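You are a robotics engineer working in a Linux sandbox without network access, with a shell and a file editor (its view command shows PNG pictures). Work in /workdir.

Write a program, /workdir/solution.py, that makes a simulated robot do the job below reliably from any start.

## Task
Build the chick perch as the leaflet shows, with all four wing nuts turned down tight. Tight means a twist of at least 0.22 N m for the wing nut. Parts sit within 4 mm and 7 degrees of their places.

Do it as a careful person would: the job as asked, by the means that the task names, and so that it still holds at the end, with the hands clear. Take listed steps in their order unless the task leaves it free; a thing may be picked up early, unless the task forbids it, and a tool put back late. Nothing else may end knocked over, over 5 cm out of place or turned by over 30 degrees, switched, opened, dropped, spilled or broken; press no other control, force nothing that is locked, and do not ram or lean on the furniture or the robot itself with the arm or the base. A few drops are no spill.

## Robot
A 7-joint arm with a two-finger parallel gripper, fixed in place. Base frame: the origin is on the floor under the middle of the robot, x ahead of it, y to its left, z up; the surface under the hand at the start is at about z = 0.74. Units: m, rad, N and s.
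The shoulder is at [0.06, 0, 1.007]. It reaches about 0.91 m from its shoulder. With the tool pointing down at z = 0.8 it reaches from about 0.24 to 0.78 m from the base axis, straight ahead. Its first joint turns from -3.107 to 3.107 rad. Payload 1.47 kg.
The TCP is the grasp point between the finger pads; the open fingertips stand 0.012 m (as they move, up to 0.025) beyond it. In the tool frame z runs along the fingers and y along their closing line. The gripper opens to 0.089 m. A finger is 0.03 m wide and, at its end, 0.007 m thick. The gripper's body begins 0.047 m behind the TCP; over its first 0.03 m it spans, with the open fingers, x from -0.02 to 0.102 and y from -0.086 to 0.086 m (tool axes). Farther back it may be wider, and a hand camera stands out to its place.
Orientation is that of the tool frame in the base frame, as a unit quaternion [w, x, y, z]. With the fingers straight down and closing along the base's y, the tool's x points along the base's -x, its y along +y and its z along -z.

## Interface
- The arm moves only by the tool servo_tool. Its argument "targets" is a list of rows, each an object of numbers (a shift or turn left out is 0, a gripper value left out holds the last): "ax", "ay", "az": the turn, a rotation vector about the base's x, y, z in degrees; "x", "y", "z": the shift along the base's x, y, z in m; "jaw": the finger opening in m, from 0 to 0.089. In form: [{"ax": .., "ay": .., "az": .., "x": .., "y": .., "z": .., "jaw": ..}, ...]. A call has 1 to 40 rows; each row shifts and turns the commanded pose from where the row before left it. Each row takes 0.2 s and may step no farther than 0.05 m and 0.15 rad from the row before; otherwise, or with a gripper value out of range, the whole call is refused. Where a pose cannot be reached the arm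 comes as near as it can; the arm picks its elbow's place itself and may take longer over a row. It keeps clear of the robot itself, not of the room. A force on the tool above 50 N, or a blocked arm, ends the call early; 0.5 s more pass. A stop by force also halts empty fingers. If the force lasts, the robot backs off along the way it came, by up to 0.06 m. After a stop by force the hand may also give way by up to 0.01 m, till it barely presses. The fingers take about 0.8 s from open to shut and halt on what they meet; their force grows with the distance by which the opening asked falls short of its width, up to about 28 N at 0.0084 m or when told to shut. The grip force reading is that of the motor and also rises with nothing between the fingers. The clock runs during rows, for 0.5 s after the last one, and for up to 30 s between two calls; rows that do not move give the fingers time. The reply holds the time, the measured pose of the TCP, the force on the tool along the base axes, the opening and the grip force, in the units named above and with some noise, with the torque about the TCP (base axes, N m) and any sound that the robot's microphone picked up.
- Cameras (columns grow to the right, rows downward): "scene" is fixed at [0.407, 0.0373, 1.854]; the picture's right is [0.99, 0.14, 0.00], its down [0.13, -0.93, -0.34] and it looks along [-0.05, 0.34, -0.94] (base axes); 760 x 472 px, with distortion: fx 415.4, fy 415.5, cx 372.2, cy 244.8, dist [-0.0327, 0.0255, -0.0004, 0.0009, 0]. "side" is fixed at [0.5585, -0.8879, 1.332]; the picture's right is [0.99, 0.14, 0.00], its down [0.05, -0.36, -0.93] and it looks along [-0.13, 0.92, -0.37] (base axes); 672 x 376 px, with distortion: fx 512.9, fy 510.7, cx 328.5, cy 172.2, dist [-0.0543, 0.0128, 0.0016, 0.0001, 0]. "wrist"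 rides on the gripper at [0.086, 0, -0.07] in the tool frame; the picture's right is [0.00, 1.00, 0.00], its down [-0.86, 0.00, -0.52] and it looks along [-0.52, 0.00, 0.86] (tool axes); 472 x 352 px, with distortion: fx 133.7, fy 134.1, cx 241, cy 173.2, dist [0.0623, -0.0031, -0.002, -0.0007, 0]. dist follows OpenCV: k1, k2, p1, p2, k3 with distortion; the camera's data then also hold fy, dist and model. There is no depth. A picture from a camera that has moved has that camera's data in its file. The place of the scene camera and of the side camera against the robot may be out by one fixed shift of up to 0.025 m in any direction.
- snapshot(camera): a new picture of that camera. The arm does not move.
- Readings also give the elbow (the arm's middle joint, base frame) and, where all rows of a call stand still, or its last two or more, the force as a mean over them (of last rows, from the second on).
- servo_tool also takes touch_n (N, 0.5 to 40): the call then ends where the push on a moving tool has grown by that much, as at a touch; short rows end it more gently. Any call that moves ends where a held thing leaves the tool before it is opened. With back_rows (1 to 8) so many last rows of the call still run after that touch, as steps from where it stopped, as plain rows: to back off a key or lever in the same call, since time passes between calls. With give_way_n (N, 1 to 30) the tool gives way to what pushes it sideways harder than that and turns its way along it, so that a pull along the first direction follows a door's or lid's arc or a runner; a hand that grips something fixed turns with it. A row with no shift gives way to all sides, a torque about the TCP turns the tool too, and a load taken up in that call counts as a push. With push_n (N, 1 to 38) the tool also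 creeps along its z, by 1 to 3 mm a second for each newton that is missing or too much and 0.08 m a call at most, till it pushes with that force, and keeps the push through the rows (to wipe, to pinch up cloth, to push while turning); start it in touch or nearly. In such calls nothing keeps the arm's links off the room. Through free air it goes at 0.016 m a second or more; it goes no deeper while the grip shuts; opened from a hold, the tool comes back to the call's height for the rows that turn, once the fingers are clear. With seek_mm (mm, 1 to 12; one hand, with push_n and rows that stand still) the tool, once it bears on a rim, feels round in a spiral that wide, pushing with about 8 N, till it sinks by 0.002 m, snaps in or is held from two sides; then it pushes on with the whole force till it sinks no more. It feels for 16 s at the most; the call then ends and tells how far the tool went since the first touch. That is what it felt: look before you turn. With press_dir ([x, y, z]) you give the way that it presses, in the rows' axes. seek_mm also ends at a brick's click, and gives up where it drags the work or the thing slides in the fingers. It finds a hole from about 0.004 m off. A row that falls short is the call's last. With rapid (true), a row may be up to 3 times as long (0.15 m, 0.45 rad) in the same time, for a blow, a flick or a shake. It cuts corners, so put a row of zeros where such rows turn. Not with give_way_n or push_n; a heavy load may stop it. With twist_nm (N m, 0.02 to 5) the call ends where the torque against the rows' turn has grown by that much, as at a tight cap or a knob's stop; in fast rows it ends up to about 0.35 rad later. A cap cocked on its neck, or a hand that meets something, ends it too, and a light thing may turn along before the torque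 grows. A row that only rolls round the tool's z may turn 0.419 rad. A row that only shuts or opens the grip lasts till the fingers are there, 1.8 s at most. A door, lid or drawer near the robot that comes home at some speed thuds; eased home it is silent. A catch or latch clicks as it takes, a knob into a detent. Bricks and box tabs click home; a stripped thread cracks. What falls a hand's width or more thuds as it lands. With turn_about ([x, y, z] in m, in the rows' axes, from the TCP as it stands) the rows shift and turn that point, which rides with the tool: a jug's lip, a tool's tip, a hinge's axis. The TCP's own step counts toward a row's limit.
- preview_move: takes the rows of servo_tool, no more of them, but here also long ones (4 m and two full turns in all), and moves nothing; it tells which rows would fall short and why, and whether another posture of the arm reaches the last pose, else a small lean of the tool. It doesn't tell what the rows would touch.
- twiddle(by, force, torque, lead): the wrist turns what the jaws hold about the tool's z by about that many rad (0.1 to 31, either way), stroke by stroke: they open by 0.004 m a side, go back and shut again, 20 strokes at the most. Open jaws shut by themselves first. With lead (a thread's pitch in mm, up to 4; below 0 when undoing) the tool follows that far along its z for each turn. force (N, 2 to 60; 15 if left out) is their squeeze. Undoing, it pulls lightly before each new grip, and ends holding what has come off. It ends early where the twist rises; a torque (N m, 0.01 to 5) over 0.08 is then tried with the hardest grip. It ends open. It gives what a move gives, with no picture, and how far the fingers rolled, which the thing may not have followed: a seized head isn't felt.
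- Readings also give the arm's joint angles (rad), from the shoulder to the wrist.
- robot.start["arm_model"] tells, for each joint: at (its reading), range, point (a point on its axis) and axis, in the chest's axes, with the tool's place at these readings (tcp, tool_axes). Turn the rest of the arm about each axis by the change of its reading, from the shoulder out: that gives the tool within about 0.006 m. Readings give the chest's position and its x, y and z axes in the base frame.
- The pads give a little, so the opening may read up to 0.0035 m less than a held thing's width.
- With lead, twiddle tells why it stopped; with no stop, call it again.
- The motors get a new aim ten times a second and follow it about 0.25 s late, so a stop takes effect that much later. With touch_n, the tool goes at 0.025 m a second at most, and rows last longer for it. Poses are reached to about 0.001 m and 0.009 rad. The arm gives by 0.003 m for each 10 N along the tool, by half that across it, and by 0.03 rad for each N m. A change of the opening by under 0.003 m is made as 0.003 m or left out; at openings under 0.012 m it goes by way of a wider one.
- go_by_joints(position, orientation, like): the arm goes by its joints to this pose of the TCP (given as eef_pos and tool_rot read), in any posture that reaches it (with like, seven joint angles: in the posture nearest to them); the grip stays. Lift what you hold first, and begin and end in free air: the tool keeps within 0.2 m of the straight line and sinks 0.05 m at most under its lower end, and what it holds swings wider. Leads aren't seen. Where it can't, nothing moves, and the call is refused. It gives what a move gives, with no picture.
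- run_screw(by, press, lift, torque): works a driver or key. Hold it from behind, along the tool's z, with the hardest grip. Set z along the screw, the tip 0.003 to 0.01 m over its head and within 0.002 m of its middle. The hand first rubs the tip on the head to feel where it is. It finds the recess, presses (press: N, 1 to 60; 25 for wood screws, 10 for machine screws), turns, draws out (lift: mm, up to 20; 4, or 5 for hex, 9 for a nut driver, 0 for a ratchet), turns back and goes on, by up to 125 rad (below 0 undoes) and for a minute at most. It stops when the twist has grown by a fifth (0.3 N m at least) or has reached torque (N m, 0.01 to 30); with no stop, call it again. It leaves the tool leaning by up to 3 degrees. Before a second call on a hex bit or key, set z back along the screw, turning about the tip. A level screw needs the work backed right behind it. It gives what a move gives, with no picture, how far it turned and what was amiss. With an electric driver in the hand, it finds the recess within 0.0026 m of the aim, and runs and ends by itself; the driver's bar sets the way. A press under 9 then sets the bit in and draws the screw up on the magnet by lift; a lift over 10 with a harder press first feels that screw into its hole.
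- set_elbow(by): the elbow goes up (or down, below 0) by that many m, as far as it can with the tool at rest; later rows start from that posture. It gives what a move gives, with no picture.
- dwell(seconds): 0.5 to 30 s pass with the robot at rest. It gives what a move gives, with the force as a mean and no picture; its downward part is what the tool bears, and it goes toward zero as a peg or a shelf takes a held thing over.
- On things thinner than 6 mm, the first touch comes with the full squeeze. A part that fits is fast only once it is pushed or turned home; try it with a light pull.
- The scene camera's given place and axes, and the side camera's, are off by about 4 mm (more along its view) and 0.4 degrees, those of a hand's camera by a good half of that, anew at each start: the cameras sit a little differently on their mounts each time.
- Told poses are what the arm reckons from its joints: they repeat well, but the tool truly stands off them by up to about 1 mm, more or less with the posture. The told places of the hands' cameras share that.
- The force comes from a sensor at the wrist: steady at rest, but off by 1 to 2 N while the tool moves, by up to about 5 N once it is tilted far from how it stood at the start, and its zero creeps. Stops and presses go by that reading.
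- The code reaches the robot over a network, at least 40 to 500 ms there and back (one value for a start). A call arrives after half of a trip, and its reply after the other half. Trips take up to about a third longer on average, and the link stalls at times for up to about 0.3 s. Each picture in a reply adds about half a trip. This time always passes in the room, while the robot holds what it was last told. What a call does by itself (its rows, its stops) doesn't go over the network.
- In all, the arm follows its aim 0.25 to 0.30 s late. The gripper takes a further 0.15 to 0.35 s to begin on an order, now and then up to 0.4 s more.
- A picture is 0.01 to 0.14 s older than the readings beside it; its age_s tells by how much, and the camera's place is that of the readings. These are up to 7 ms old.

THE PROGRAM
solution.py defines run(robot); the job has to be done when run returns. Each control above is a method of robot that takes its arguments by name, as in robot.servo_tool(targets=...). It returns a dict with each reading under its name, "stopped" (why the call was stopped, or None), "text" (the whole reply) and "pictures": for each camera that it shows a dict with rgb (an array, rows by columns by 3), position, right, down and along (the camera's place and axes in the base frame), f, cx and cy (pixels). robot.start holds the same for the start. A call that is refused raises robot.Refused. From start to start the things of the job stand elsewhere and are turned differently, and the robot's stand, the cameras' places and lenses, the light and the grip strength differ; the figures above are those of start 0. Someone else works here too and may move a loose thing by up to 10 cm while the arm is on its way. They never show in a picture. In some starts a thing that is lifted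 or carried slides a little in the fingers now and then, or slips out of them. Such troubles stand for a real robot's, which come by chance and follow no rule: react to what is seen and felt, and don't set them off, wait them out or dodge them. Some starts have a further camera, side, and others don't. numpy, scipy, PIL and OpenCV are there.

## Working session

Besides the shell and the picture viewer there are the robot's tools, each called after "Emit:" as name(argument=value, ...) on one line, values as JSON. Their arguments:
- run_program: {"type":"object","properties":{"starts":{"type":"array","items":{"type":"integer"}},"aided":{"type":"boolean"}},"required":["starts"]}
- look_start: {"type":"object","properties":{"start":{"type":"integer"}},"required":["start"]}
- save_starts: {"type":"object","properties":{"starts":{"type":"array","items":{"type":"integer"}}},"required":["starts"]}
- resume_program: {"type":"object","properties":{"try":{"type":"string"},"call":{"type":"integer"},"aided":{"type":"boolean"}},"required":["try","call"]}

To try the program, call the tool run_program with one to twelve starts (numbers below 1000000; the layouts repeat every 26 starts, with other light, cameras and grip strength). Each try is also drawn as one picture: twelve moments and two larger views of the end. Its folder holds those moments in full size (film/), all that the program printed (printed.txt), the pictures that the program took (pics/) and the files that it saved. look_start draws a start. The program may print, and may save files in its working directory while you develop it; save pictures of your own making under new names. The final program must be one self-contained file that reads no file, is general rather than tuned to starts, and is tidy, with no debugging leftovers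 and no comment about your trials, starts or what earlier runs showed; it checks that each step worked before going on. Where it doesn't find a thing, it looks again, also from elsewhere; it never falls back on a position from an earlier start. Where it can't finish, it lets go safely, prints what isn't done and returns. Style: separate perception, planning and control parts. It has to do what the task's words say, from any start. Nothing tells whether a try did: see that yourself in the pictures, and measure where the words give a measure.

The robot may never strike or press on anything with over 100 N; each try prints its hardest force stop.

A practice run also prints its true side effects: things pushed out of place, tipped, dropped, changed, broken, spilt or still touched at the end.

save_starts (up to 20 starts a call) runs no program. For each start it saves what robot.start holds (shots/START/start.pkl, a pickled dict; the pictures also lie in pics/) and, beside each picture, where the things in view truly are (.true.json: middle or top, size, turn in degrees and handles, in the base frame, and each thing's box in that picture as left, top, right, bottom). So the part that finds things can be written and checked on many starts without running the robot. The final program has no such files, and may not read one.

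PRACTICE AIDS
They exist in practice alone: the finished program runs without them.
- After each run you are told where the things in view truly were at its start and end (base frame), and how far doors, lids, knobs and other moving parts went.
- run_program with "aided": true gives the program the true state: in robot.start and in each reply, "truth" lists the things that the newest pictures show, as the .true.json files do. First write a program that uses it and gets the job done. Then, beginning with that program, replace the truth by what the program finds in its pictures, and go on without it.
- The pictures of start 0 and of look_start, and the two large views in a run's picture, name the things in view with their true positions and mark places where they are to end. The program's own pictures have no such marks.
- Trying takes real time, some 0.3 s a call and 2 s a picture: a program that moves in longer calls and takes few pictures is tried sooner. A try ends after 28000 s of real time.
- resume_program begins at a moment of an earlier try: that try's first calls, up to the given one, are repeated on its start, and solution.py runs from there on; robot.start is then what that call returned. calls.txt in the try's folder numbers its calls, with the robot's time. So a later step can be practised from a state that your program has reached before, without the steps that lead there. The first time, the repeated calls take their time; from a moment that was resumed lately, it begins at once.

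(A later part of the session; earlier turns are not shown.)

```bash
cd /workdir/dev; wc -l src/*; cp -r src src_bak6; cat src/h_steps.py
```

```text
   136 src/a_geometry.py
   314 src/b_models.py
   431 src/c_perception.py
   226 src/d_scene.py
   430 src/e_planning.py
   117 src/f_control.py
   319 src/g_job.py
   285 src/h_steps.py
  2258 total


ATTEMPTS = 8
LEEWAY = 0.02                                           # the arm must be able to hold a part so far over its mouth
TIGHT_TWIST = 0.4                                       # N m; well over what the task calls tight
CLEAR_OF_WINGS, ROUND_THE_HUB = 0.048, 0.021            # openings of the fingers about a wing nut
WING_LAG = 33 * DEG                                     # how far pads round the hub turn before they meet the wings
FIRST_ROLL, THREADING = 150 * DEG, 230 * DEG            # the wrist's roll when a nut meets its bolt, and its first turn
STUB_TWISTS = sorted(np.arange(-5, 7) * 7.5, key=abs)   # to try for a square stub that may face any way


class Builder(Worker):
    """Carries out the leaflet's steps. A seat is the pose of a part that is built in, and its mouth is how much
    higher the part is when it just clears what it goes onto."""

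    # ---------------------------------------------------------------- what all steps share

    def build_in(self, shape, owner, seat, twists, mouth, insert, early=0.0):
        """Fetches a part and has insert bring it to its seat on the owner; the hand goes no lower than early over it.

        insert lets go of the part and tells whether it was felt to go home.
        """
        seats, rise = spun(shift(z=early) @ seat, twists), mouth - early + LEEWAY
        if not self.held:
            self.fetch(shape, [owner.pose @ seat for seat in seats], rise)
        thing = self.held
        chosen = seating(self.grip, self.width, [owner.pose @ seat for seat in seats], self.obstacles(), rise)
        if chosen is None:
            raise Setback(f"the {shape.name} cannot be brought to its place")
        seat = shift(z=-early) @ inv(owner.pose) @ chosen
        try:
            self.present(owner, seat, mouth)
            felt = insert(owner.pose @ seat)
        except Slip:
            if norm((thing.place - place_of(owner.pose @ seat))[:2]) > 0.02:
                raise
            felt = False
        self.confirm(thing, owner.pose @ seat, mouth, felt)
        return thing

    def present(self, owner, seat, mouth):
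        """Holds the part just over its mouth, and measures both on the way there."""
        arm, scene = self.arm, self.scene
        views = []
        for rise, back in ((0.035, 0.05), (0.007, 0.0)):
            tool = shift(z=mouth + rise) @ owner.pose @ seat @ inv(self.grip)
            self.go(clear_above(shift(*-back * tool[:2, 0]) @ tool, self.outline(), self.obstacles()) if back else tool)
            views.append(arm.look())
            self.sight_held(views[-1])
            self.sight_base(views, apply(owner.pose, place_of(seat)))
            if owner is not scene.base:
                owner.pose = fit(owner.shape, owner.pose, views, scene.known(owner), (0.002, 0.001, 0.0003, 0, 0, 0.005),
                                 (3, 2, 1.5), pivot=owner.pose @ shift(*place_of(seat))).pose

    def work_in(self, seat, touch, near=0.004, pace=0.002, twists=(0,), review=None):
        """Lowers the held part to its seat, and feels round for the way on wherever it is held up.

        review, if given, is called at each such touch.
        """
        arm = self.arm
        aim, least, lift = seat, np.inf, 0.0
        while True:
            floor = (seat @ inv(self.grip))[2, 3]
            self.hover(aim, lift=lift)
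            arm.lower_to(floor - 0.003, touch, pace)
            if near < arm.height - floor < least - 0.004:
                arm.lower_to(floor - 0.003, touch + 2, pace / 2)
            self.check_hold()
            left = arm.height - floor
            if left <= near:
                return
            if left < least - 0.004:
                least, aims = left, probes(aim, twists)
            aim, lift = next(aims, None), 0.003
            if aim is None:
                raise Setback(f"the {self.held.shape.name} does not go in")
            if review:
                review()

    def confirm(self, thing, seat, mouth, felt):
        """Looks whether a part that is out of the hand sits at its seat, and if so counts it as built in."""
        scene, name = self.scene, thing.shape.name
        views = [self.arm.look()]
        pose, score = scene.over_seat(thing, seat, 0.0, views)
        if not (felt and score > 0.5 and norm(place_of(pose) - place_of(seat)) < 0.003):
            thing.pose = shift(z=mouth) @ seat
            aside = place_of(seat) - apply(scene.base.pose, [-0.02, 0, place_of(seat)[2] - TABLE])
            views.append(self.look_from(apply(seat, thing.shape.middle) + 0.08 * aside / norm(aside) + 0.14 * UP))
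            pose, score = scene.over_seat(thing, seat, mouth, views)
        thing.pose, thing.loose, thing.lost = pose, True, False
        if score < (0.25 if felt else 0.4):
            thing.lose()
            raise Setback(f"the {name} is not at its place")
        if norm(place_of(pose) - place_of(seat)) > 0.004:
            thing.astray = True
            raise Setback(f"the {name} has not gone home")
        thing.pose, thing.loose = shift(z=seat[2, 3] - pose[2, 3]) @ pose, False

    # ---------------------------------------------------------------- ways to put a part in; each lets go of it

    def slide_on(self, seat, touch, early=0.0, near=0.004):
        twists = STUB_TWISTS if self.held.shape is CUP and self.held.astray else (0,)
        self.work_in(shift(z=early) @ seat, touch, near, twists=twists)
        self.let_go()
        return True

    def sight_tip(self, top, aside):
        """Measures a peg that has missed its hole: the touch tells its height, and a look from aside its lean."""
        arm, sunk = self.arm, top - self.held.place[2]
        if sunk < 0.004:
            self.grip = inv(arm.tool) @ shift(z=sunk) @ self.held.pose
            arm.follow([shift(z=0.004) @ arm.aim], [shift(*aside + 0.004 * UP) @ arm.aim])
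            self.sight_held(arm.look(), slide=0.0002)

    def push_peg(self, seat, side):
        """Works the peg into the rail and on into the runner, and pushes it home with the fingertips."""
        arm = self.arm
        review = partial(self.sight_tip, seat[2, 3] + PEG_HEAD, -0.02 * side * self.scene.base.pose[:3, 1])
        self.work_in(shift(z=PEG_HEAD - 0.011) @ seat, 2.5, pace=0.0008, review=review)
        runner_hole = apply(self.scene.base.pose, [NOTCH_X, side * HOLE_Y, 0])
        self.work_in(standing(*runner_hole[:2], yaw_of(seat), seat[2, 3] + 0.009), 5, 0.005)
        self.let_go()
        press = hand_down(np.r_[runner_hole[:2], seat[2, 3] + PEG.height + fingertip(0.0)], yaw_of(arm.tool))
        arm.send([0.0, *pieces(step_between(arm.aim, shift(z=0.02) @ press), 0.01)])
        for push in (14, 24):
            arm.lower_to(press[2, 3] - 0.006, push)
            if (proud := arm.height - press[2, 3]) < 0.003:
                break
        arm.send([*pieces(np.r_[0.02 * UP, 0, 0, 0], 0.01), 0.04])
        return abs(proud) < 0.003

    def hang_on_bolts(self, seat):
        """Lowers a rail, tipped a little, so that first one hole and then the other is felt onto its bolt."""
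        arm = self.arm
        first = np.array([HOLE_Y * np.sign(self.grip[0, 0]), 0, 0])     # the hole on the camera's side
        pitch = turn(y=1.5 * DEG * np.sign(first[0]))
        aim, point, steps = seat @ pitch, first, iter(spiral(3))
        middle, floor, lift = aim, (seat @ inv(self.grip))[2, 3], 0.0
        unloaded = arm.torque
        while True:
            self.hover(aim, point, lift)
            arm.lower_to(floor + 0.01, 3)
            self.check_hold()
            if arm.height < floor + 0.013:
                return self.slide_on(aim @ inv(pitch), 5)
            if point is first:
                arm.send([np.r_[-GRID * UP, 0, 0, 0], STILL, STILL])
                if (arm.torque - unloaded) @ np.cross(seat[:3, :3] @ first, UP) < 0:
                    middle, point, steps = aim, -first, iter(spiral(3))
            step, lift = next(steps, None), 0.003
            if step is None:
                raise Setback("the rail does not go over the bolts")
            along, across = (seat[:2, :2].T @ step) * GRID
            if point is first:
                aim = shift(*step * GRID) @ middle
            else:
                aim = middle @ shift(along) @ shift(*first) @ turn(z=-across / (2 * first[0])) @ shift(*-first)

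    def thread_on(self, seat):
        """Turns the held nut onto its bolt until a light pull no longer lifts it."""
        arm = self.arm
        floor = (seat @ inv(self.grip))[2, 3]
        for step in [np.zeros(2), *spiral(1)]:
            self.hover(shift(*step * 1.5 * GRID) @ seat)
            arm.lower_to(floor - 0.006, 3)
            self.check_hold()
            arm.send(arm.rolling(-THREADING), push_n=4)
            height, gap = arm.height, arm.gap
            arm.feel(0.006 * UP, 7, 0.001)
            if arm.height < height + 0.0025 or arm.gap < gap - 0.0004:      # held down, or the hub's taper slides
                self.held = None
                arm.send([CLEAR_OF_WINGS])
                return True
            arm.send([np.r_[0.003 * UP, 0, 0, 0], *arm.rolling(THREADING)])
        raise Setback("the wing nut does not take the thread")

    def run_down(self, foot):
        """Turns a started nut down to its foot's place and then tight; False if the twist never rises.

        On the way down the pads stand loose round the hub and only push the wings along.
        """
        arm = self.arm
        goal = hand_down(foot + (0.003 + fingertip(0.016)) * UP, azimuth(foot) + FIRST_ROLL - THREADING)
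        self.open_to(CLEAR_OF_WINGS)
        if norm(step_between(arm.tool, goal)) > 0.05:
            self.go(shift(z=0.025) @ goal)
            arm.feel_to(goal, 6)
        arm.settle(goal)
        lag, tight = 0.0, False
        for _ in range(16):
            roll = to_polar(arm.aim)[3]
            back = lag + np.pi * (roll + lag + np.pi < ROLL_LIMIT)
            stroke, lag = FIRST_ROLL - THREADING - WING_LAG - roll - back, WING_LAG
            if not arm.send([CLEAR_OF_WINGS, *arm.rolling(back), STILL, ROUND_THE_HUB, *arm.rolling(stroke)],
                            twist_nm=0.15):
                arm.send([CLEAR_OF_WINGS, *arm.rolling(WING_LAG), STILL, 0.0])
                lag, tight = 0.0, not arm.send(arm.rolling(-60 * DEG, 2 * DEG), twist_nm=TIGHT_TWIST)
                if tight:
                    break
        arm.send([CLEAR_OF_WINGS])
        arm.feel(0.03 * UP, 5, 0.005)
        return tight

    # ---------------------------------------------------------------- the leaflet's steps

    def lay_pale_rail(self):
        self.build_in(PALE_RAIL, self.scene.base, standing(NOTCH_X, 0, 90 * DEG, NOTCH_Z), ALONG, RUNNER_Z - NOTCH_Z,
                      partial(self.slide_on, touch=3, near=0.0015))

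    def set_peg(self, side):
        rail = self.scene.built_at(PALE_RAIL, NOTCH_X, 0)
        hole = side * HOLE_Y * np.sign(rail.pose[:3, 0] @ self.scene.base.pose[:3, 1])
        self.build_in(PEG, rail, shift(hole, 0, RAIL_Z - PEG_HEAD), ALL_ROUND, PEG_HEAD,
                      partial(self.push_peg, side=side), early=0.007)

    def set_spacer(self, x, side, level):
        foot = RUNNER_Z + level * SPACER_Z
        mouth = BOLT_TOP[x] - foot
        early = max(0.0, mouth - 0.088)                 # a long bolt would meet the gripper's body
        self.build_in(SPACER, self.scene.base, shift(x, side * HOLE_Y, foot), ALL_ROUND, mouth,
                      partial(self.slide_on, touch=3, early=early, near=0.006), early)

    def hang_rail(self, x, level):
        foot = RUNNER_Z + level * SPACER_Z
        self.build_in(STAINED_RAIL, self.scene.base, standing(x, 0, 90 * DEG, foot), ALONG, BOLT_TOP[x] - foot + 0.002,
                      self.hang_on_bolts)

    def screw_nut(self, x, side, level):
        base, bolt = self.scene.base, shift(x, side * HOLE_Y, BOLT_TOP[x])
        nut = self.scene.built_at(NUT, x, side * HOLE_Y)
        if nut is None:
            self.fetch(NUT, spun(base.pose @ bolt, ALL_ROUND), LEEWAY)
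            twist = azimuth(place_of(base.pose @ bolt)) + FIRST_ROLL - yaw_of(base.pose @ inv(self.grip))
            nut = self.build_in(NUT, base, bolt, (twist / DEG,), 0.0, self.thread_on)
        foot = apply(base.pose, [x, side * HOLE_Y, RUNNER_Z + level * SPACER_Z + RAIL_Z])
        tight = self.run_down(foot)
        self.confirm(nut, shift(*foot), 0.007, tight)
        if not tight:
            raise Setback("the wing nut does not come tight")

    def plug(self, shape, x, twists):
        rail = self.scene.built_at(STAINED_RAIL, x, 0)
        seat = standing(*rail.place[:2], yaw_of(self.scene.base.pose), rail.place[2] + RAIL_Z - STUB)
        self.build_in(shape, rail, inv(rail.pose) @ seat, twists, STUB, partial(self.slide_on, touch=4))

    def steps(self):
        """The leaflet's steps in their order, as what each does and how."""
        sides = ((-1, "right"), (1, "left"))
        rows = ((FRONT_X, 1, "front"), (REAR_X, 2, "rear"))
        yield "find the kit", self.survey
        yield "lay the pale rail in the notches", self.lay_pale_rail
        for side, hand in sides:
            yield f"set the {hand} peg", partial(self.set_peg, side)
        for (x, level, name), (side, hand) in product(
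                ((REAR_X, 0, "first rear"), (FRONT_X, 0, "front"), (REAR_X, 1, "second rear")), sides):
            yield f"put the {name} {hand} spacer on its bolt", partial(self.set_spacer, x, side, level)
        for x, level, name in rows:
            yield f"put the {name} stained rail on its bolts", partial(self.hang_rail, x, level)
        for (x, level, name), (side, hand) in product(rows, sides):
            yield f"turn the {name} {hand} wing nut down tight", partial(self.screw_nut, x, side, level)
        yield "put the cup in the front rail", partial(self.plug, CUP, FRONT_X, (0, 90, 180, 270))
        yield "put the mirror in the rear rail", partial(self.plug, MIRROR, REAR_X, (-90,))

    def attempt(self, step):
        """Tries a step several times; gives what last went wrong, or None once it has worked."""
        for _ in range(ATTEMPTS):
            try:
                return step()
            except Setback as setback:
                trouble = setback
                self.recover(setback)
        return trouble


def run(robot):
    builder = Builder(robot)
    steps = list(builder.steps())
    for index, (_, step) in enumerate(steps):
        if trouble := builder.attempt(step):
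            print(f"Stopped: {trouble}. Not done: " + "; ".join(name for name, _ in steps[index:]) + ".")
            break
    else:
        print("The chick perch is built.")
    with suppress(Setback):
        builder.withdraw()
```

```bash
cd /workdir/dev; cat src/b_models.py src/d_scene.py
```

```text
# ======================================================================================
# Models: the kit and the hand
# ======================================================================================

Solid = namedtuple("Solid", "middle half round")
Patch = namedtuple("Patch", "height cue region")


def block(xs, ys, zs, round=False):
    low, high = np.min([xs, ys, zs], axis=1), np.max([xs, ys, zs], axis=1)
    return Solid((low + high) / 2, (high - low) / 2, round)


def distance_to(solid, points, grounded=False):
    """Signed distance of points from a solid; a grounded one reaches down without end."""
    offset = points - solid.middle
    over = np.abs(offset) - solid.half
    if grounded:
        over[..., 2] = offset[..., 2] - solid.half[2]
    if solid.round:
        over = np.stack([np.hypot(offset[..., 0], offset[..., 1]) - solid.half[0], over[..., 2]], -1)
    return norm(np.maximum(over, 0), axis=-1) + np.minimum(over.max(-1), 0)


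def skin(solid, spacing):
    """Points all over a solid's surface."""
    grid = np.stack(np.meshgrid(*[np.linspace(-1, 1, int(np.ceil(2 * half / spacing)) + 1)
                                  for half in solid.half]), -1).reshape(-1, 3)
    grid = grid[np.abs(grid).max(1) == 1]
    if solid.round:
        grid[:, :2] *= (np.abs(grid[:, :2]).max(1) / np.maximum(norm(grid[:, :2], axis=1), 1e-9))[:, None]
    return solid.middle + grid * solid.half


def circle(radius):
    """Outward and tangent unit vectors round a level circle."""
    angles = np.linspace(0, 2 * np.pi, int(max(12, radius / 0.0003)), endpoint=False)
    outward = np.stack([np.cos(angles), np.sin(angles), 0 * angles], 1)
    return outward, np.cross(UP, outward)


def plate_edges(half, corners):
    """Rows of point, tangent and outward vector along both rims of an upright plate."""
    for face in (-half, half):
        rim = np.insert(np.array(corners), 1, face, axis=1)
        for start, end in zip(rim, rim[1:]):
            count = int(max(1, norm(end - start) / 0.002))
            points = start + (np.arange(count)[:, None] + 0.5) / count * (end - start)
            outward = (points - rim.mean(0)) / 0.02 + [0, 0.3 * np.sign(face), 0]
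            yield np.hstack([points, 0 * points + (end - start) / norm(end - start), outward])


class Shape:
    """A kind of thing, with its foot at z = 0.

    blocks are boxes, lathes are (x, y, [(radius, z), ...]) from the bottom up, holes are (x, y, z, radius),
    and a socket is the half width of a square hole in the middle of the top.
    plates, as (half thickness, [(x, z), ...]), give the true edges where the blocks only come near them.
    patches tell how it looks from above, and period is the turn after which it looks the same (0: round).
    leans are the turns about its x axis, in degrees, at which it lies still.
    """

    def __init__(self, name, blocks=(), lathes=(), plates=(), holes=(), socket=0.0,
                 patches=(), period=0.0, sharp=True, leans=(0,)):
        self.name, self.lathes, self.patches, self.period, self.sharp = name, lathes, patches, period, sharp
        self.leans = np.array(leans) * DEG
        self.solids = list(blocks)
        for x, y, profile in lathes:
            for (r0, z0), (r1, z1) in zip(profile, profile[1:]):
                if z1 > z0:
                    radius = (r0 + r1) / 2
                    self.solids.append(block((x - radius, x + radius), (y - radius, y + radius), (z0, z1), True))
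        self.skins = [skin(solid, 0.008) for solid in self.solids]
        self.skin = np.vstack(self.skins)
        self.core = np.vstack([skin(solid._replace(half=0.7 * solid.half), 0.008) for solid in self.solids])
        self.tops = np.vstack([points[points[:, 2] == points[:, 2].max()]
                               for points in (skin(solid, 0.016) for solid in self.solids)])
        self.height = self.skin[:, 2].max()
        self.radius = norm(self.skin[:, :2], axis=1).max()
        self.middle = self.height / 2 * UP
        self.creases = ([edge for plate in plates for edge in plate_edges(*plate)]
                        or [edge for solid in blocks for edge in self.block_edges(solid)])
        for x, y, z, radius in holes:
            outward, tangent = circle(radius)
            self.creases.append(np.hstack([[x, y, z] + radius * outward, tangent, 0 * outward + (UP if z else -UP)]))
        if socket:
            for quarter, along in product(range(4), np.linspace(-0.8, 0.8, 5)):
                side = turn(z=quarter * np.pi / 2)[:3, :3]
                self.creases.append(np.r_[side @ [socket, along * socket, self.height], side[:, 1], UP][None])

    def holds(self, points):
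        return np.min([distance_to(solid, points) for solid in self.solids], axis=0) < 0

    def block_edges(self, solid):
        for axis in range(3):
            along, side, other = np.roll(np.eye(3), -axis, axis=0)
            count = int(max(2, solid.half[axis] / 0.0015))
            steps = ((np.arange(count) + 0.5) / count * 2 - 1)[:, None]
            for first in (side, -side):
                for second in (other, -other):
                    points = solid.middle + (first + second + steps * along) * solid.half
                    seam = self.holds(points + 2e-4 * (first - second)) | self.holds(points + 2e-4 * (second - first))
                    yield np.hstack([points, 0 * points + along, 0 * points + 0.3 * (first + second)])[~seam]

    def outline(self, eye):
        """Rows of point, tangent and outward vector for the edges that may show from eye."""
        edges = list(self.creases)
        for x, y, profile in self.lathes:
            seen = eye - [x, y, 0]
            closed = np.array([(0, profile[0][1]), *profile, (0, profile[-1][1])], float)
            normals = np.diff(closed, axis=0)[:, ::-1] * [1, -1]
            normals /= norm(normals, axis=1, keepdims=True)
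            for (radius, z), below, above in zip(profile, normals, normals[1:]):
                outward, tangent = circle(radius)
                points = radius * outward + z * UP
                facing = [((seen - points) * (n[0] * outward + n[1] * UP)).sum(1) > 0 for n in (below, above)]
                shows = (facing[0] != facing[1]) | (facing[0] & (below @ above < 0.5) & self.sharp)
                edges.append(np.hstack([points + [x, y, 0], tangent, outward])[shows])
            for (r0, z0), (r1, z1) in zip(profile, profile[1:]):
                cosine = (r0 + (r1 - r0) * (seen[2] - z0) / (z1 - z0)) / norm(seen[:2]) if z1 > z0 else 1
                if abs(cosine) < 1:
                    count = int(max(1, (z1 - z0) / 0.002))
                    steps = (np.arange(count)[:, None] + 0.5) / count
                    for angle in np.arctan2(seen[1], seen[0]) + np.arccos(cosine) * np.array([-1, 1]):
                        outward = np.array([np.cos(angle), np.sin(angle), 0])
                        way = (r1 - r0) * outward + (z1 - z0) * UP
                        points = [x, y, z0] + r0 * outward + steps * way
                        edges.append(np.hstack([points, 0 * points + way / norm(way), 0 * points + outward]))
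        return np.vstack(edges)


def band(inner, outer):
    return lambda x, y: (np.hypot(x, y) >= inner) & (np.hypot(x, y) < outer)


def strips(x_near, x_far, y_near, y_far):
    """A rectangle with its mirror images about both axes."""
    return lambda x, y: (abs(x) >= x_near) & (abs(x) < x_far) & (abs(y) >= y_near) & (abs(y) < y_far)


def area(x_low, x_high, y_far):
    return lambda x, y: (x > x_low) & (x < x_high) & (abs(y) < y_far)


HOLE_Y = 0.125                          # bolts, peg holes and rail holes lie this far from the middle
NOTCH_X, FRONT_X, REAR_X = -0.085, 0.0, 0.085
NOTCH_Z, RUNNER_Z = 0.030, 0.038
RAIL_Z, SPACER_Z = 0.019, 0.045
RAIL_HOLE = 0.0051                      # the radius at its rim
BOLT_TOP = {FRONT_X: 0.1078, REAR_X: 0.1528}
STUB = 0.0165                           # of the cup and the mirror
PEG_HEAD = 0.037                        # the head begins this far above the peg's tip


def rail(name, cue, socket=0.0):
    return Shape(name, [block((-0.165, 0.165), (-0.017, 0.017), (0, RAIL_Z))], period=np.pi, leans=(0, 90),
                 holes=[(x, 0, z, RAIL_HOLE) for x in (-HOLE_Y, HOLE_Y) for z in (0, RAIL_Z)], socket=socket,
                 patches=[Patch(RAIL_Z, cue, strips(0, 0.11, 0, 0.013)),
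                          Patch(RAIL_Z, cue, strips(0.135, 0.16, 0, 0.013)),
                          Patch(RAIL_Z, "no " + cue, strips(0, 0.16, 0.021, 0.027)),
                          Patch(RAIL_Z, "no " + cue, strips(0.17, 0.18, 0, 0.013))])


BASE = Shape(
    "base", period=2 * np.pi,
    blocks=[block(xs, (side * 0.0805, side * 0.1695), (0, top)) for side in (-1, 1)
            for xs, top in (((-0.125, -0.103), RUNNER_Z), ((-0.103, -0.067), NOTCH_Z), ((-0.067, 0.125), RUNNER_Z))]
    + [block((-0.002, 0.087), (-0.0805, 0.0805), (0, RUNNER_Z))],
    lathes=[(x, y, [(0.003, RUNNER_Z), (0.003, top)]) for x, top in BOLT_TOP.items() for y in (-HOLE_Y, HOLE_Y)],
    holes=[(NOTCH_X, y, NOTCH_Z, 0.004) for y in (-HOLE_Y, HOLE_Y)],
    patches=[Patch(RUNNER_Z, "pale", strips(0, 0.12, 0.085, 0.165)),
             Patch(RUNNER_Z, "pale", area(0.003, 0.082, 0.08)),
             Patch(RUNNER_Z, "no pale", area(-0.125, -0.008, 0.075)),
             Patch(RUNNER_Z, "no pale", area(0.093, 0.125, 0.075)),
             Patch(RUNNER_Z, "no pale", strips(0.13, 0.15, 0.085, 0.165))])
PALE_RAIL = rail("pale rail", "pale")
STAINED_RAIL = rail("stained rail", "stain", 0.0055)
RAILS = (PALE_RAIL, STAINED_RAIL)
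SPACER = Shape(
    "spacer", leans=(0, 90),
    lathes=[(0, 0, [(0.0175, 0), (0.0175, SPACER_Z)])], holes=[(0, 0, z, 0.0046) for z in (0, SPACER_Z)],
    patches=[Patch(SPACER_Z, "pale", band(0.007, 0.0155)), Patch(SPACER_Z, "no pale", band(0, 0.0035)),
             Patch(SPACER_Z, "no pale", band(0.021, 0.026))])
PEG = Shape(
    "peg", sharp=False, leans=(0, 82),
    lathes=[(0, 0, [(0.0026, 0), (0.0038, 0.0012), (0.0038, PEG_HEAD),
                    (0.0075, PEG_HEAD), (0.0095, 0.043), (0.0095, 0.049), (0.0075, 0.055)])],
    patches=[Patch(0.051, "stain", band(0, 0.007)), Patch(0.051, "no stain", band(0.012, 0.017))])
WING = np.array([(0.01, 0.0008), (0.0185, 0.0105), (0.0194, 0.0175), (0.0164, 0.0206), (0.012, 0.02), (0.0066, 0.0098)])
NUT = Shape(
    "wing nut", period=np.pi, leans=(0, 101, 115, 180),
    lathes=[(0, 0, [(0.009, 0), (0.007, 0.01)])], holes=[(0, 0, 0.01, 0.0036)],
    blocks=[block(side * np.array(xs), (-0.002, 0.002), zs) for side in (-1, 1)
            for xs, zs in (((0.008, 0.0135), (0.005, 0.013)), ((0.012, 0.0192), (0.0115, 0.0204)))],
    plates=[(0.002, WING * [side, 1]) for side in (-1, 1)],
    patches=[Patch(0.0097, "shine", band(0.0042, 0.0066)), Patch(0.0097, "no shine", band(0, 0.0025)),
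             Patch(0.0097, "cloth", strips(0, 0.006, 0.0095, 0.014)),
             Patch(0.0185, "shine", strips(0.01, 0.018, 0, 0.0018)),
             Patch(0.0185, "no shine", strips(0.01, 0.02, 0.0035, 0.007))])
CUP = Shape(
    "cup", sharp=False, leans=(0, 48, 85, 180), blocks=[block((-0.005, 0.005), (-0.005, 0.005), (0, STUB))],
    lathes=[(0, 0, [(0.019, STUB), (0.0203, 0.025), (0.0217, 0.034), (0.023, 0.043), (0.021, 0.043), (0.02, 0.036)])],
    patches=[Patch(0.04, "red", band(0, 0.02)), Patch(0.04, "no red", band(0.026, 0.032))])
MIRROR = Shape(
    "mirror", period=np.pi, leans=(0, 90),
    blocks=[block((-0.028, 0.028), (-0.006, 0.006), (STUB, 0.087)), block((-0.005, 0.005), (-0.005, 0.005), (0, STUB))],
    patches=[Patch(0.087, "yellow", strips(0, 0.025, 0, 0.004)), Patch(0.087, "no yellow", strips(0, 0.025, 0.009, 0.015)),
             Patch(0.087, "no yellow", strips(0.031, 0.037, 0, 0.005))])
HOLDER = Shape("holder", [block((-0.026, 0.026), (-0.1, 0.138), (0, 0.04))])     # about the cup's socket
LEAFLET = Shape(                                                                 # about the middle of its foot
    "leaflet", period=2 * np.pi,
    blocks=[block((0.025 * step - 0.01, 0.2), (-0.225, 0.225), (0, 0.045 * (step + 1))) for step in range(6)],
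    patches=[Patch(0.0, "cloth", area(-0.025, -0.005, 0.2)), Patch(0.02, "no cloth", area(0.004, 0.024, 0.21)),
             Patch(0.12, "paper", area(0.045, 0.09, 0.21)),
             Patch(0.06, "no paper", lambda x, y: (abs(x - 0.033) < 0.015) & (abs(abs(y) - 0.24) < 0.015))])
ROBOT_FOOT = Shape("robot", lathes=[(0, 0, [(0.085, 0), (0.085, 0.33)])])
SOCKET_Z = 0.023                        # the cup's and the mirror's foot in the holder

WIDE_OPEN = 0.089
CAMERA = shift(0.086, 0, -0.07)         # the camera's place in the tool frame


def fingertip(gap):
    """How far the fingertips stand beyond the TCP; the fingers swing on a parallel linkage."""
    return np.sqrt(0.055 ** 2 - (gap / 2 - 0.009035) ** 2) - 0.02984


def finger_solids(gap):
    tip, face = fingertip(gap), gap / 2
    solids = []
    for side in (-1, 1):
        for half_x, inner, outer, near, far in ((0.016, 0, 0.0068, 0, 0.043), (0.009, 0, 0.0135, 0.009, 0.043),
                                                (0.009, -0.003, 0.026, 0.043, 0.056),
                                                (0.009, 0.005, 0.0415, 0.056, 0.08),
                                                (0.013, 0.005, 0.055 - 0.145 * gap, 0.061, 0.09)):
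            solids.append(block((-half_x, half_x), (side * (face + inner), side * (face + outer)),
                                (tip - near, tip - far)))
    return solids


BODY = [block((-0.03, 0.03), (-0.054, 0.054), (-0.047, -0.07)),
        block((-0.038, 0.038), (-0.054, 0.054), (-0.07, -0.15)),
        block((-0.06, -0.036), (-0.016, 0.016), (-0.083, -0.122)),
        block((0.072, 0.107), (-0.013, 0.013), (-0.064, -0.1)),
        block((0.035, 0.075), (-0.013, 0.013), (-0.085, -0.125)),
        block((-0.05, 0.05), (-0.05, 0.05), (-0.15, -0.3), True)]
BODY_SKIN = np.vstack([skin(solid, 0.03 if solid.round else 0.012) for solid in BODY])


@lru_cache(maxsize=None)
def hand_skin(gap):
    return np.vstack([BODY_SKIN] + [skin(solid, 0.006) for solid in finger_solids(gap)])


class Thing:
    """One thing in the room. It is loose until it has been built in."""

    def __init__(self, shape, pose, loose=False):
        self.shape, self.pose, self.loose = shape, pose, loose
        self.lost = False               # its pose is only a guess
        self.astray = False             # it has been lost at some time, or has not gone to its seat
        self.tries = 0                  # how often it has been chosen
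        self.shunned = []               # tool poses at which taking it has failed

    @property
    def place(self):
        return place_of(self.pose)

    @property
    def middle(self):
        return apply(self.pose, self.shape.middle)

    @property
    def top(self):
        return apply(self.pose, self.shape.skin)[:, 2].max()

    def lose(self):
        self.lost = self.astray = True


def distances(points, things, far=0.03, grounded=True):
    """For each point, up to far, the distance to the nearest thing; if grounded, what stands counts down to the table."""
    least = np.full(len(points), far)
    for thing in things:
        local = apply(inv(thing.pose), points)
        upright = grounded and thing.pose[2, 2] > 0.98
        near = (local[:, 2] < thing.shape.height + far) & (np.hypot(*local.T[:2]) < thing.shape.radius + far)
        if near.any():
            gaps = [distance_to(solid, local[near], upright) for solid in thing.shape.solids]
            least[near] = np.min([least[near], *gaps], axis=0)
    return least


class Relief:
    """A map of the heights of things over a floor, each grown by a margin."""

    CELL, REACH = 0.003, 1.3

    def __init__(self, things, floor=TABLE, margin=0.0):
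        self.heights = np.full([int(2 * self.REACH / self.CELL)] * 2, floor, np.float32)
        solids = [apply(thing.pose, points) for thing in things for points in thing.shape.skins]
        for points in sorted(solids, key=lambda points: points[:, 2].max()):
            outline, top = cv2.convexHull(self.cells(points)), max(floor, points[:, 2].max() + margin)
            cv2.fillConvexPoly(self.heights, outline, top)
            if margin:
                cv2.polylines(self.heights, [outline], True, top, 2 * round(margin / self.CELL))

    def cells(self, points):
        return np.round((points[..., :2] + self.REACH) / self.CELL).astype(np.int32).clip(0, len(self.heights) - 1)

    def lack(self, points):
        """How far each point would have to rise to be clear."""
        cells = self.cells(points)
        return self.heights[cells[..., 1], cells[..., 0]] - points[..., 2]


LEAST_SCORE = {BASE: 0.55, LEAFLET: 0.3, PALE_RAIL: 0.6, STAINED_RAIL: 0.4, SPACER: 0.45, PEG: 0.35, NUT: 0.12,
               CUP: 0.4, MIRROR: 0.5}
CLOSE_SCORE = 0.3                       # the least for a part that stands upright and is seen from close by
KIT = {PALE_RAIL: 1, STAINED_RAIL: 2, MIRROR: 1, CUP: 1, SPACER: 6, PEG: 2, NUT: 4}


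def cell_for(shape):
    """A map's cell that suits the size of a shape's features."""
    return {BASE: 0.005, LEAFLET: 0.007, PALE_RAIL: 0.003, STAINED_RAIL: 0.003, NUT: 0.0015}.get(shape, 0.002)


def feet_of(shape):
    """The heights at which a loose part may stand: on the table and, for some, in the holder."""
    return (TABLE, TABLE + SOCKET_Z) if shape in (CUP, MIRROR) else (TABLE,)


def is_upright(shape, pose):
    return lean_of(pose) * max(shape.radius, shape.height) < 0.002


def plainest(shape, pose):
    """Of the poses in which a thing looks the same, the one that is simplest to plan with."""
    pose = pose @ shift(*shape.middle)
    (x, y, z), away = place_of(pose), away_at(place_of(pose))
    if shape in (SPACER, *RAILS) and pose[:3, 2] @ (UP - 0.2 * away) < 0:
        pose = pose @ turn(x=np.pi)
    if is_upright(shape, pose):
        pose = standing(x, y, yaw_of(pose), z)
    elif shape.period == 0:
        level = np.cross(UP, pose[:3, 2] - 0.001 * away)
        pose = standing(x, y, np.arctan2(level[1], level[0]), z) @ turn(x=lean_of(pose))
    return pose @ shift(*-shape.middle)


def refitted(shape, pose, views, things, spread, **options):
    """A fit, after which a rail that lies flat is put right along itself."""
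    pose, score = fit(shape, pose, views, things, spread, **options)
    return Sighting(slid(pose, views) if shape in RAILS and lean_of(pose) < 0.5 else pose, score)


def refined(shape, pose, views, things):
    """A sighting of a thing at rest, fitted to the views from a first guess."""
    twist = min(0.15, 0.004 / shape.radius)
    if is_upright(shape, pose):
        return refitted(shape, pose, views, things, (0.004, 0.004, 0.0005, 0, 0, twist * (shape.period > 0)))
    return refitted(shape, pose, views, things, (0.003, 0.003, 0.0007, 0.03, 0.03, twist),
                    pivot=shift(*apply(pose, shape.middle)))


def refined_in_hand(shape, pose, view, things, slide):
    """The pose of a held thing, which may have slid so far down the pads or, if it is long, swung in them."""
    pads = view.tool @ shift(z=fingertip(view.gap) - 0.008)
    pads[:3, 2] = way_out(view.tool)
    pads[:3, 0] = np.cross(pads[:3, 1], pads[:3, 2])
    spread = {**dict.fromkeys(RAILS, (0.001, 0.0004, slide, 0.005, 0.03, 0.005)),
              PEG: (0.0005, 0.0002, slide, 0.04, 0.06, 0),
              MIRROR: (0.0005, 0.0002, slide, 0, 0.03, 0)}.get(shape, (0.0005, 0.0002, slide, 0, 0, 0))
    return refitted(shape, pose, [view], things, spread, reaches=(5, 3, 2, 1.5), pivot=pads).pose


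class Scene:
    """What is known of the table and the things on it."""

    def __init__(self):
        self.things = [Thing(ROBOT_FOOT, standing(*SHOULDER[:2]))]
        self.table = None
        self.base = None

    @classmethod
    def from_overview(cls, views):
        """The table, the base and the leaflet, as far as views from high above show them."""
        scene = cls()
        scene.trace_table(views)
        for shape in (BASE, LEAFLET):
            for pose, _ in scene.sightings(shape, views, scene.middle, 0.7, scene.things):
                scene.add(shape, pose)
        scene.base = next((thing for thing in scene.things if thing.shape is BASE), None)
        if scene.base:
            scene.fit_base(scene.base.pose, views)
        return scene

    @property
    def complete(self):
        return {BASE, LEAFLET} <= {thing.shape for thing in self.things}

    @property
    def built(self):
        return [thing for thing in self.things if thing.shape in KIT and not thing.loose]

    def add(self, shape, pose, loose=False):
        self.things.append(Thing(shape, pose, loose))
        return self.things[-1]

    def without(self, *left_out):
        return [thing for thing in self.things if thing not in left_out]

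    def known(self, *left_out):
        return [thing for thing in self.without(*left_out) if not thing.lost]

    def loose(self, shape):
        return [thing for thing in self.things if thing.loose and thing.shape is shape]

    def within_table(self, points):
        """How far points lie inside the table's outline."""
        frame, half = self.table
        return (half - abs(apply(inv(frame), points)[..., :2])).min(-1)

    @property
    def middle(self):
        return place_of(self.table[0])

    def trace_table(self, views):
        """The table is the least rectangle round the largest stretch of cloth, taken across what lies on it."""
        steps = np.arange(-1.1, 1.1, 0.008)
        cloth = ndimage.binary_opening(from_above(views, "cloth", TABLE, steps, steps)[0] > 0.5, iterations=2)
        labels, _ = ndimage.label(ndimage.binary_dilation(cloth, iterations=8))
        rows, columns = np.nonzero(cloth & (labels == np.argmax(np.bincount(labels.ravel(), cloth.ravel()))))
        points = np.stack([steps[columns], steps[rows]], 1)
        boxes = {yaw: np.percentile(points @ turn(z=yaw)[:2, :2], [0.4, 99.6], axis=0) for yaw in np.arange(90) * DEG}
        yaw = min(boxes, key=lambda yaw: np.ptp(boxes[yaw], axis=0).prod())
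        self.table = turn(z=yaw) @ standing(*boxes[yaw].mean(0)), np.ptp(boxes[yaw], axis=0) / 2

    def move_base(self, pose):
        """Puts the base, with all that is built onto it, at a new pose."""
        motion = pose @ inv(self.base.pose)
        for thing in [self.base, *self.built]:
            thing.pose = motion @ thing.pose

    def fit_base(self, guess, views):
        pose, score = fit(BASE, guess, views, [], (0.01, 0.01, 0, 0, 0, 0.05), (5, 4, 3, 2))
        if score > LEAST_MATCH:
            self.move_base(pose)

    def find_base(self, views):
        """Finds the base anew after it has been moved."""
        self.fit_base(spot(BASE, views, self.base.place, 0.15, cell=cell_for(BASE))[0].pose, views)

    def sightings(self, shape, views, middle, span, apart_from, foot=TABLE, most=1):
        """Poses of an upright shape that none of the given things accounts for, the likeliest first."""
        found, taken = [], list(apart_from)
        rough = (LEAFLET, ROBOT_FOOT) if shape is NUT else (LEAFLET, ROBOT_FOOT, HOLDER)
        covers = [thing for thing in taken if thing.shape not in rough]
        for pose, score in spot(shape, views, middle, span, covers, foot, cell_for(shape), most=60):
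            core = apply(pose, [0, 0, 0.8 * shape.height])
            on_table = self.within_table(apply(pose, shape.core)).min() > -0.03
            if score > LEAST_SCORE[shape] and on_table and distances(core[None], taken)[0] > 0.002:
                pose, match = refined(shape, pose, views, apart_from) if shape in KIT else (pose, 1)
                if match > LEAST_MATCH:
                    found.append(Sighting(pose, score * match))
                    taken.append(Thing(shape, pose))
            if len(found) > most + 2:
                break
        return sorted(found, key=lambda sighting: -sighting.score)[:most]

    def take_stock(self, views):
        """Finds the parts of the kit; those that do not show count as lost."""
        for shape, count in KIT.items():
            middle, span = self.middle, 0.7
            if shape is CUP and self.loose(MIRROR):
                middle, span = self.loose(MIRROR)[0].place, 0.1
            for pose, _ in self.sightings(shape, views, middle, span, self.things, feet_of(shape)[-1], count):
                self.add(shape, pose, loose=True)
            if shape is CUP and self.loose(CUP) and self.loose(MIRROR):
                self.add_holder(self.loose(CUP)[0], self.loose(MIRROR)[0], views)
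        for shape, count in KIT.items():
            for _ in range(count - len(self.loose(shape))):
                self.add(shape, standing(*self.middle[:2], z=TABLE - shape.height), loose=True).lose()

    def check(self, thing, view):
        """Brings a loose thing's pose up to date from a close view; if it is not there, it is lost."""
        shape, others = thing.shape, self.known(thing)
        if is_upright(shape, thing.pose):
            for pose, score in self.sightings(shape, [view], thing.place, 0.02, others, thing.place[2]):
                if score > CLOSE_SCORE:
                    twist = yaw_of(pose) - yaw_of(thing.pose)
                    twist = (twist + shape.period / 2) % shape.period - shape.period / 2 if shape.period else 0.0
                    thing.pose = shift(*place_of(pose) - thing.place) @ thing.pose @ turn(z=twist)
                    return
        if thing.astray:
            thing.pose = refined(shape, thing.pose, [view], others).pose
        if not (thing.astray and shows(thing, view, others)):
            thing.lose()

    def gone_from(self, view):
        """The loose things near the camera at whose places a view shows nothing but the cloth."""
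        gone = []
        for thing in self.known():
            if thing.loose and norm((thing.place - place_of(view.camera))[:2]) < 0.16:
                bare, seen = bare_share(thing, view, self.known(thing))
                if seen > 0.5 and bare > (0.92 if thing.shape is NUT else 0.7):
                    gone.append(thing)
        return gone

    def search(self, thing, views, point, span=0.22):
        """The best sighting of a lost thing near a point, however it may lie."""
        shape, others = thing.shape, self.known(thing)
        clues = [Clues(view, others, self.within_table) for view in views]
        under_rails = [other for other in others if other.loose or other.shape is not STAINED_RAIL]
        found = [search(shape, clues, things, point, span) for things in (others, under_rails)]
        for foot in feet_of(shape):
            for pose, _ in self.sightings(shape, views, point, span, others, foot):
                score = likeness(shape, pose[None, :3, :3], apply(pose, shape.middle)[None], clues)[0]
                found.append(Sighting(pose, 1.2 * score))
        pose, score = best_of(found)
        return Sighting(plainest(shape, refined(shape, plainest(shape, pose), views, others).pose), score)

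    def add_holder(self, cup, mirror, views):
        """The holder lies under the cup and the mirror, and keeps both square to itself."""
        way = cup.place - mirror.place
        guess = standing(*cup.place[:2], np.arctan2(-way[0], way[1]))
        holder = self.add(HOLDER, fit(HOLDER, guess, views, self.things, (0.001, 0.001, 0, 0, 0, 0.03)).pose)
        for thing in (cup, mirror):
            thing.pose = standing(*thing.place[:2], yaw_of(holder.pose), thing.place[2])

    def built_at(self, shape, x, y):
        """The part of a kind that is built in at a place on the base, or None."""
        place = apply(self.base.pose, [x, y, 0])
        return next((thing for thing in self.built if thing.shape is shape and norm((thing.place - place)[:2]) < 0.02), None)

    def over_seat(self, thing, seat, height, views):
        """The best sighting of a part at its seat, or up to some height over it."""
        twists = range(0, 180, 15) if thing.shape is NUT else (0,)
        return best_of(fit(thing.shape, shift(z=rise) @ pose, views, self.known(thing), (0.0015, 0.0015, 0.002, 0, 0, 0.05))
                       for rise, pose in product(np.arange(0, height + 0.003, 0.005), spun(seat, twists)))
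```

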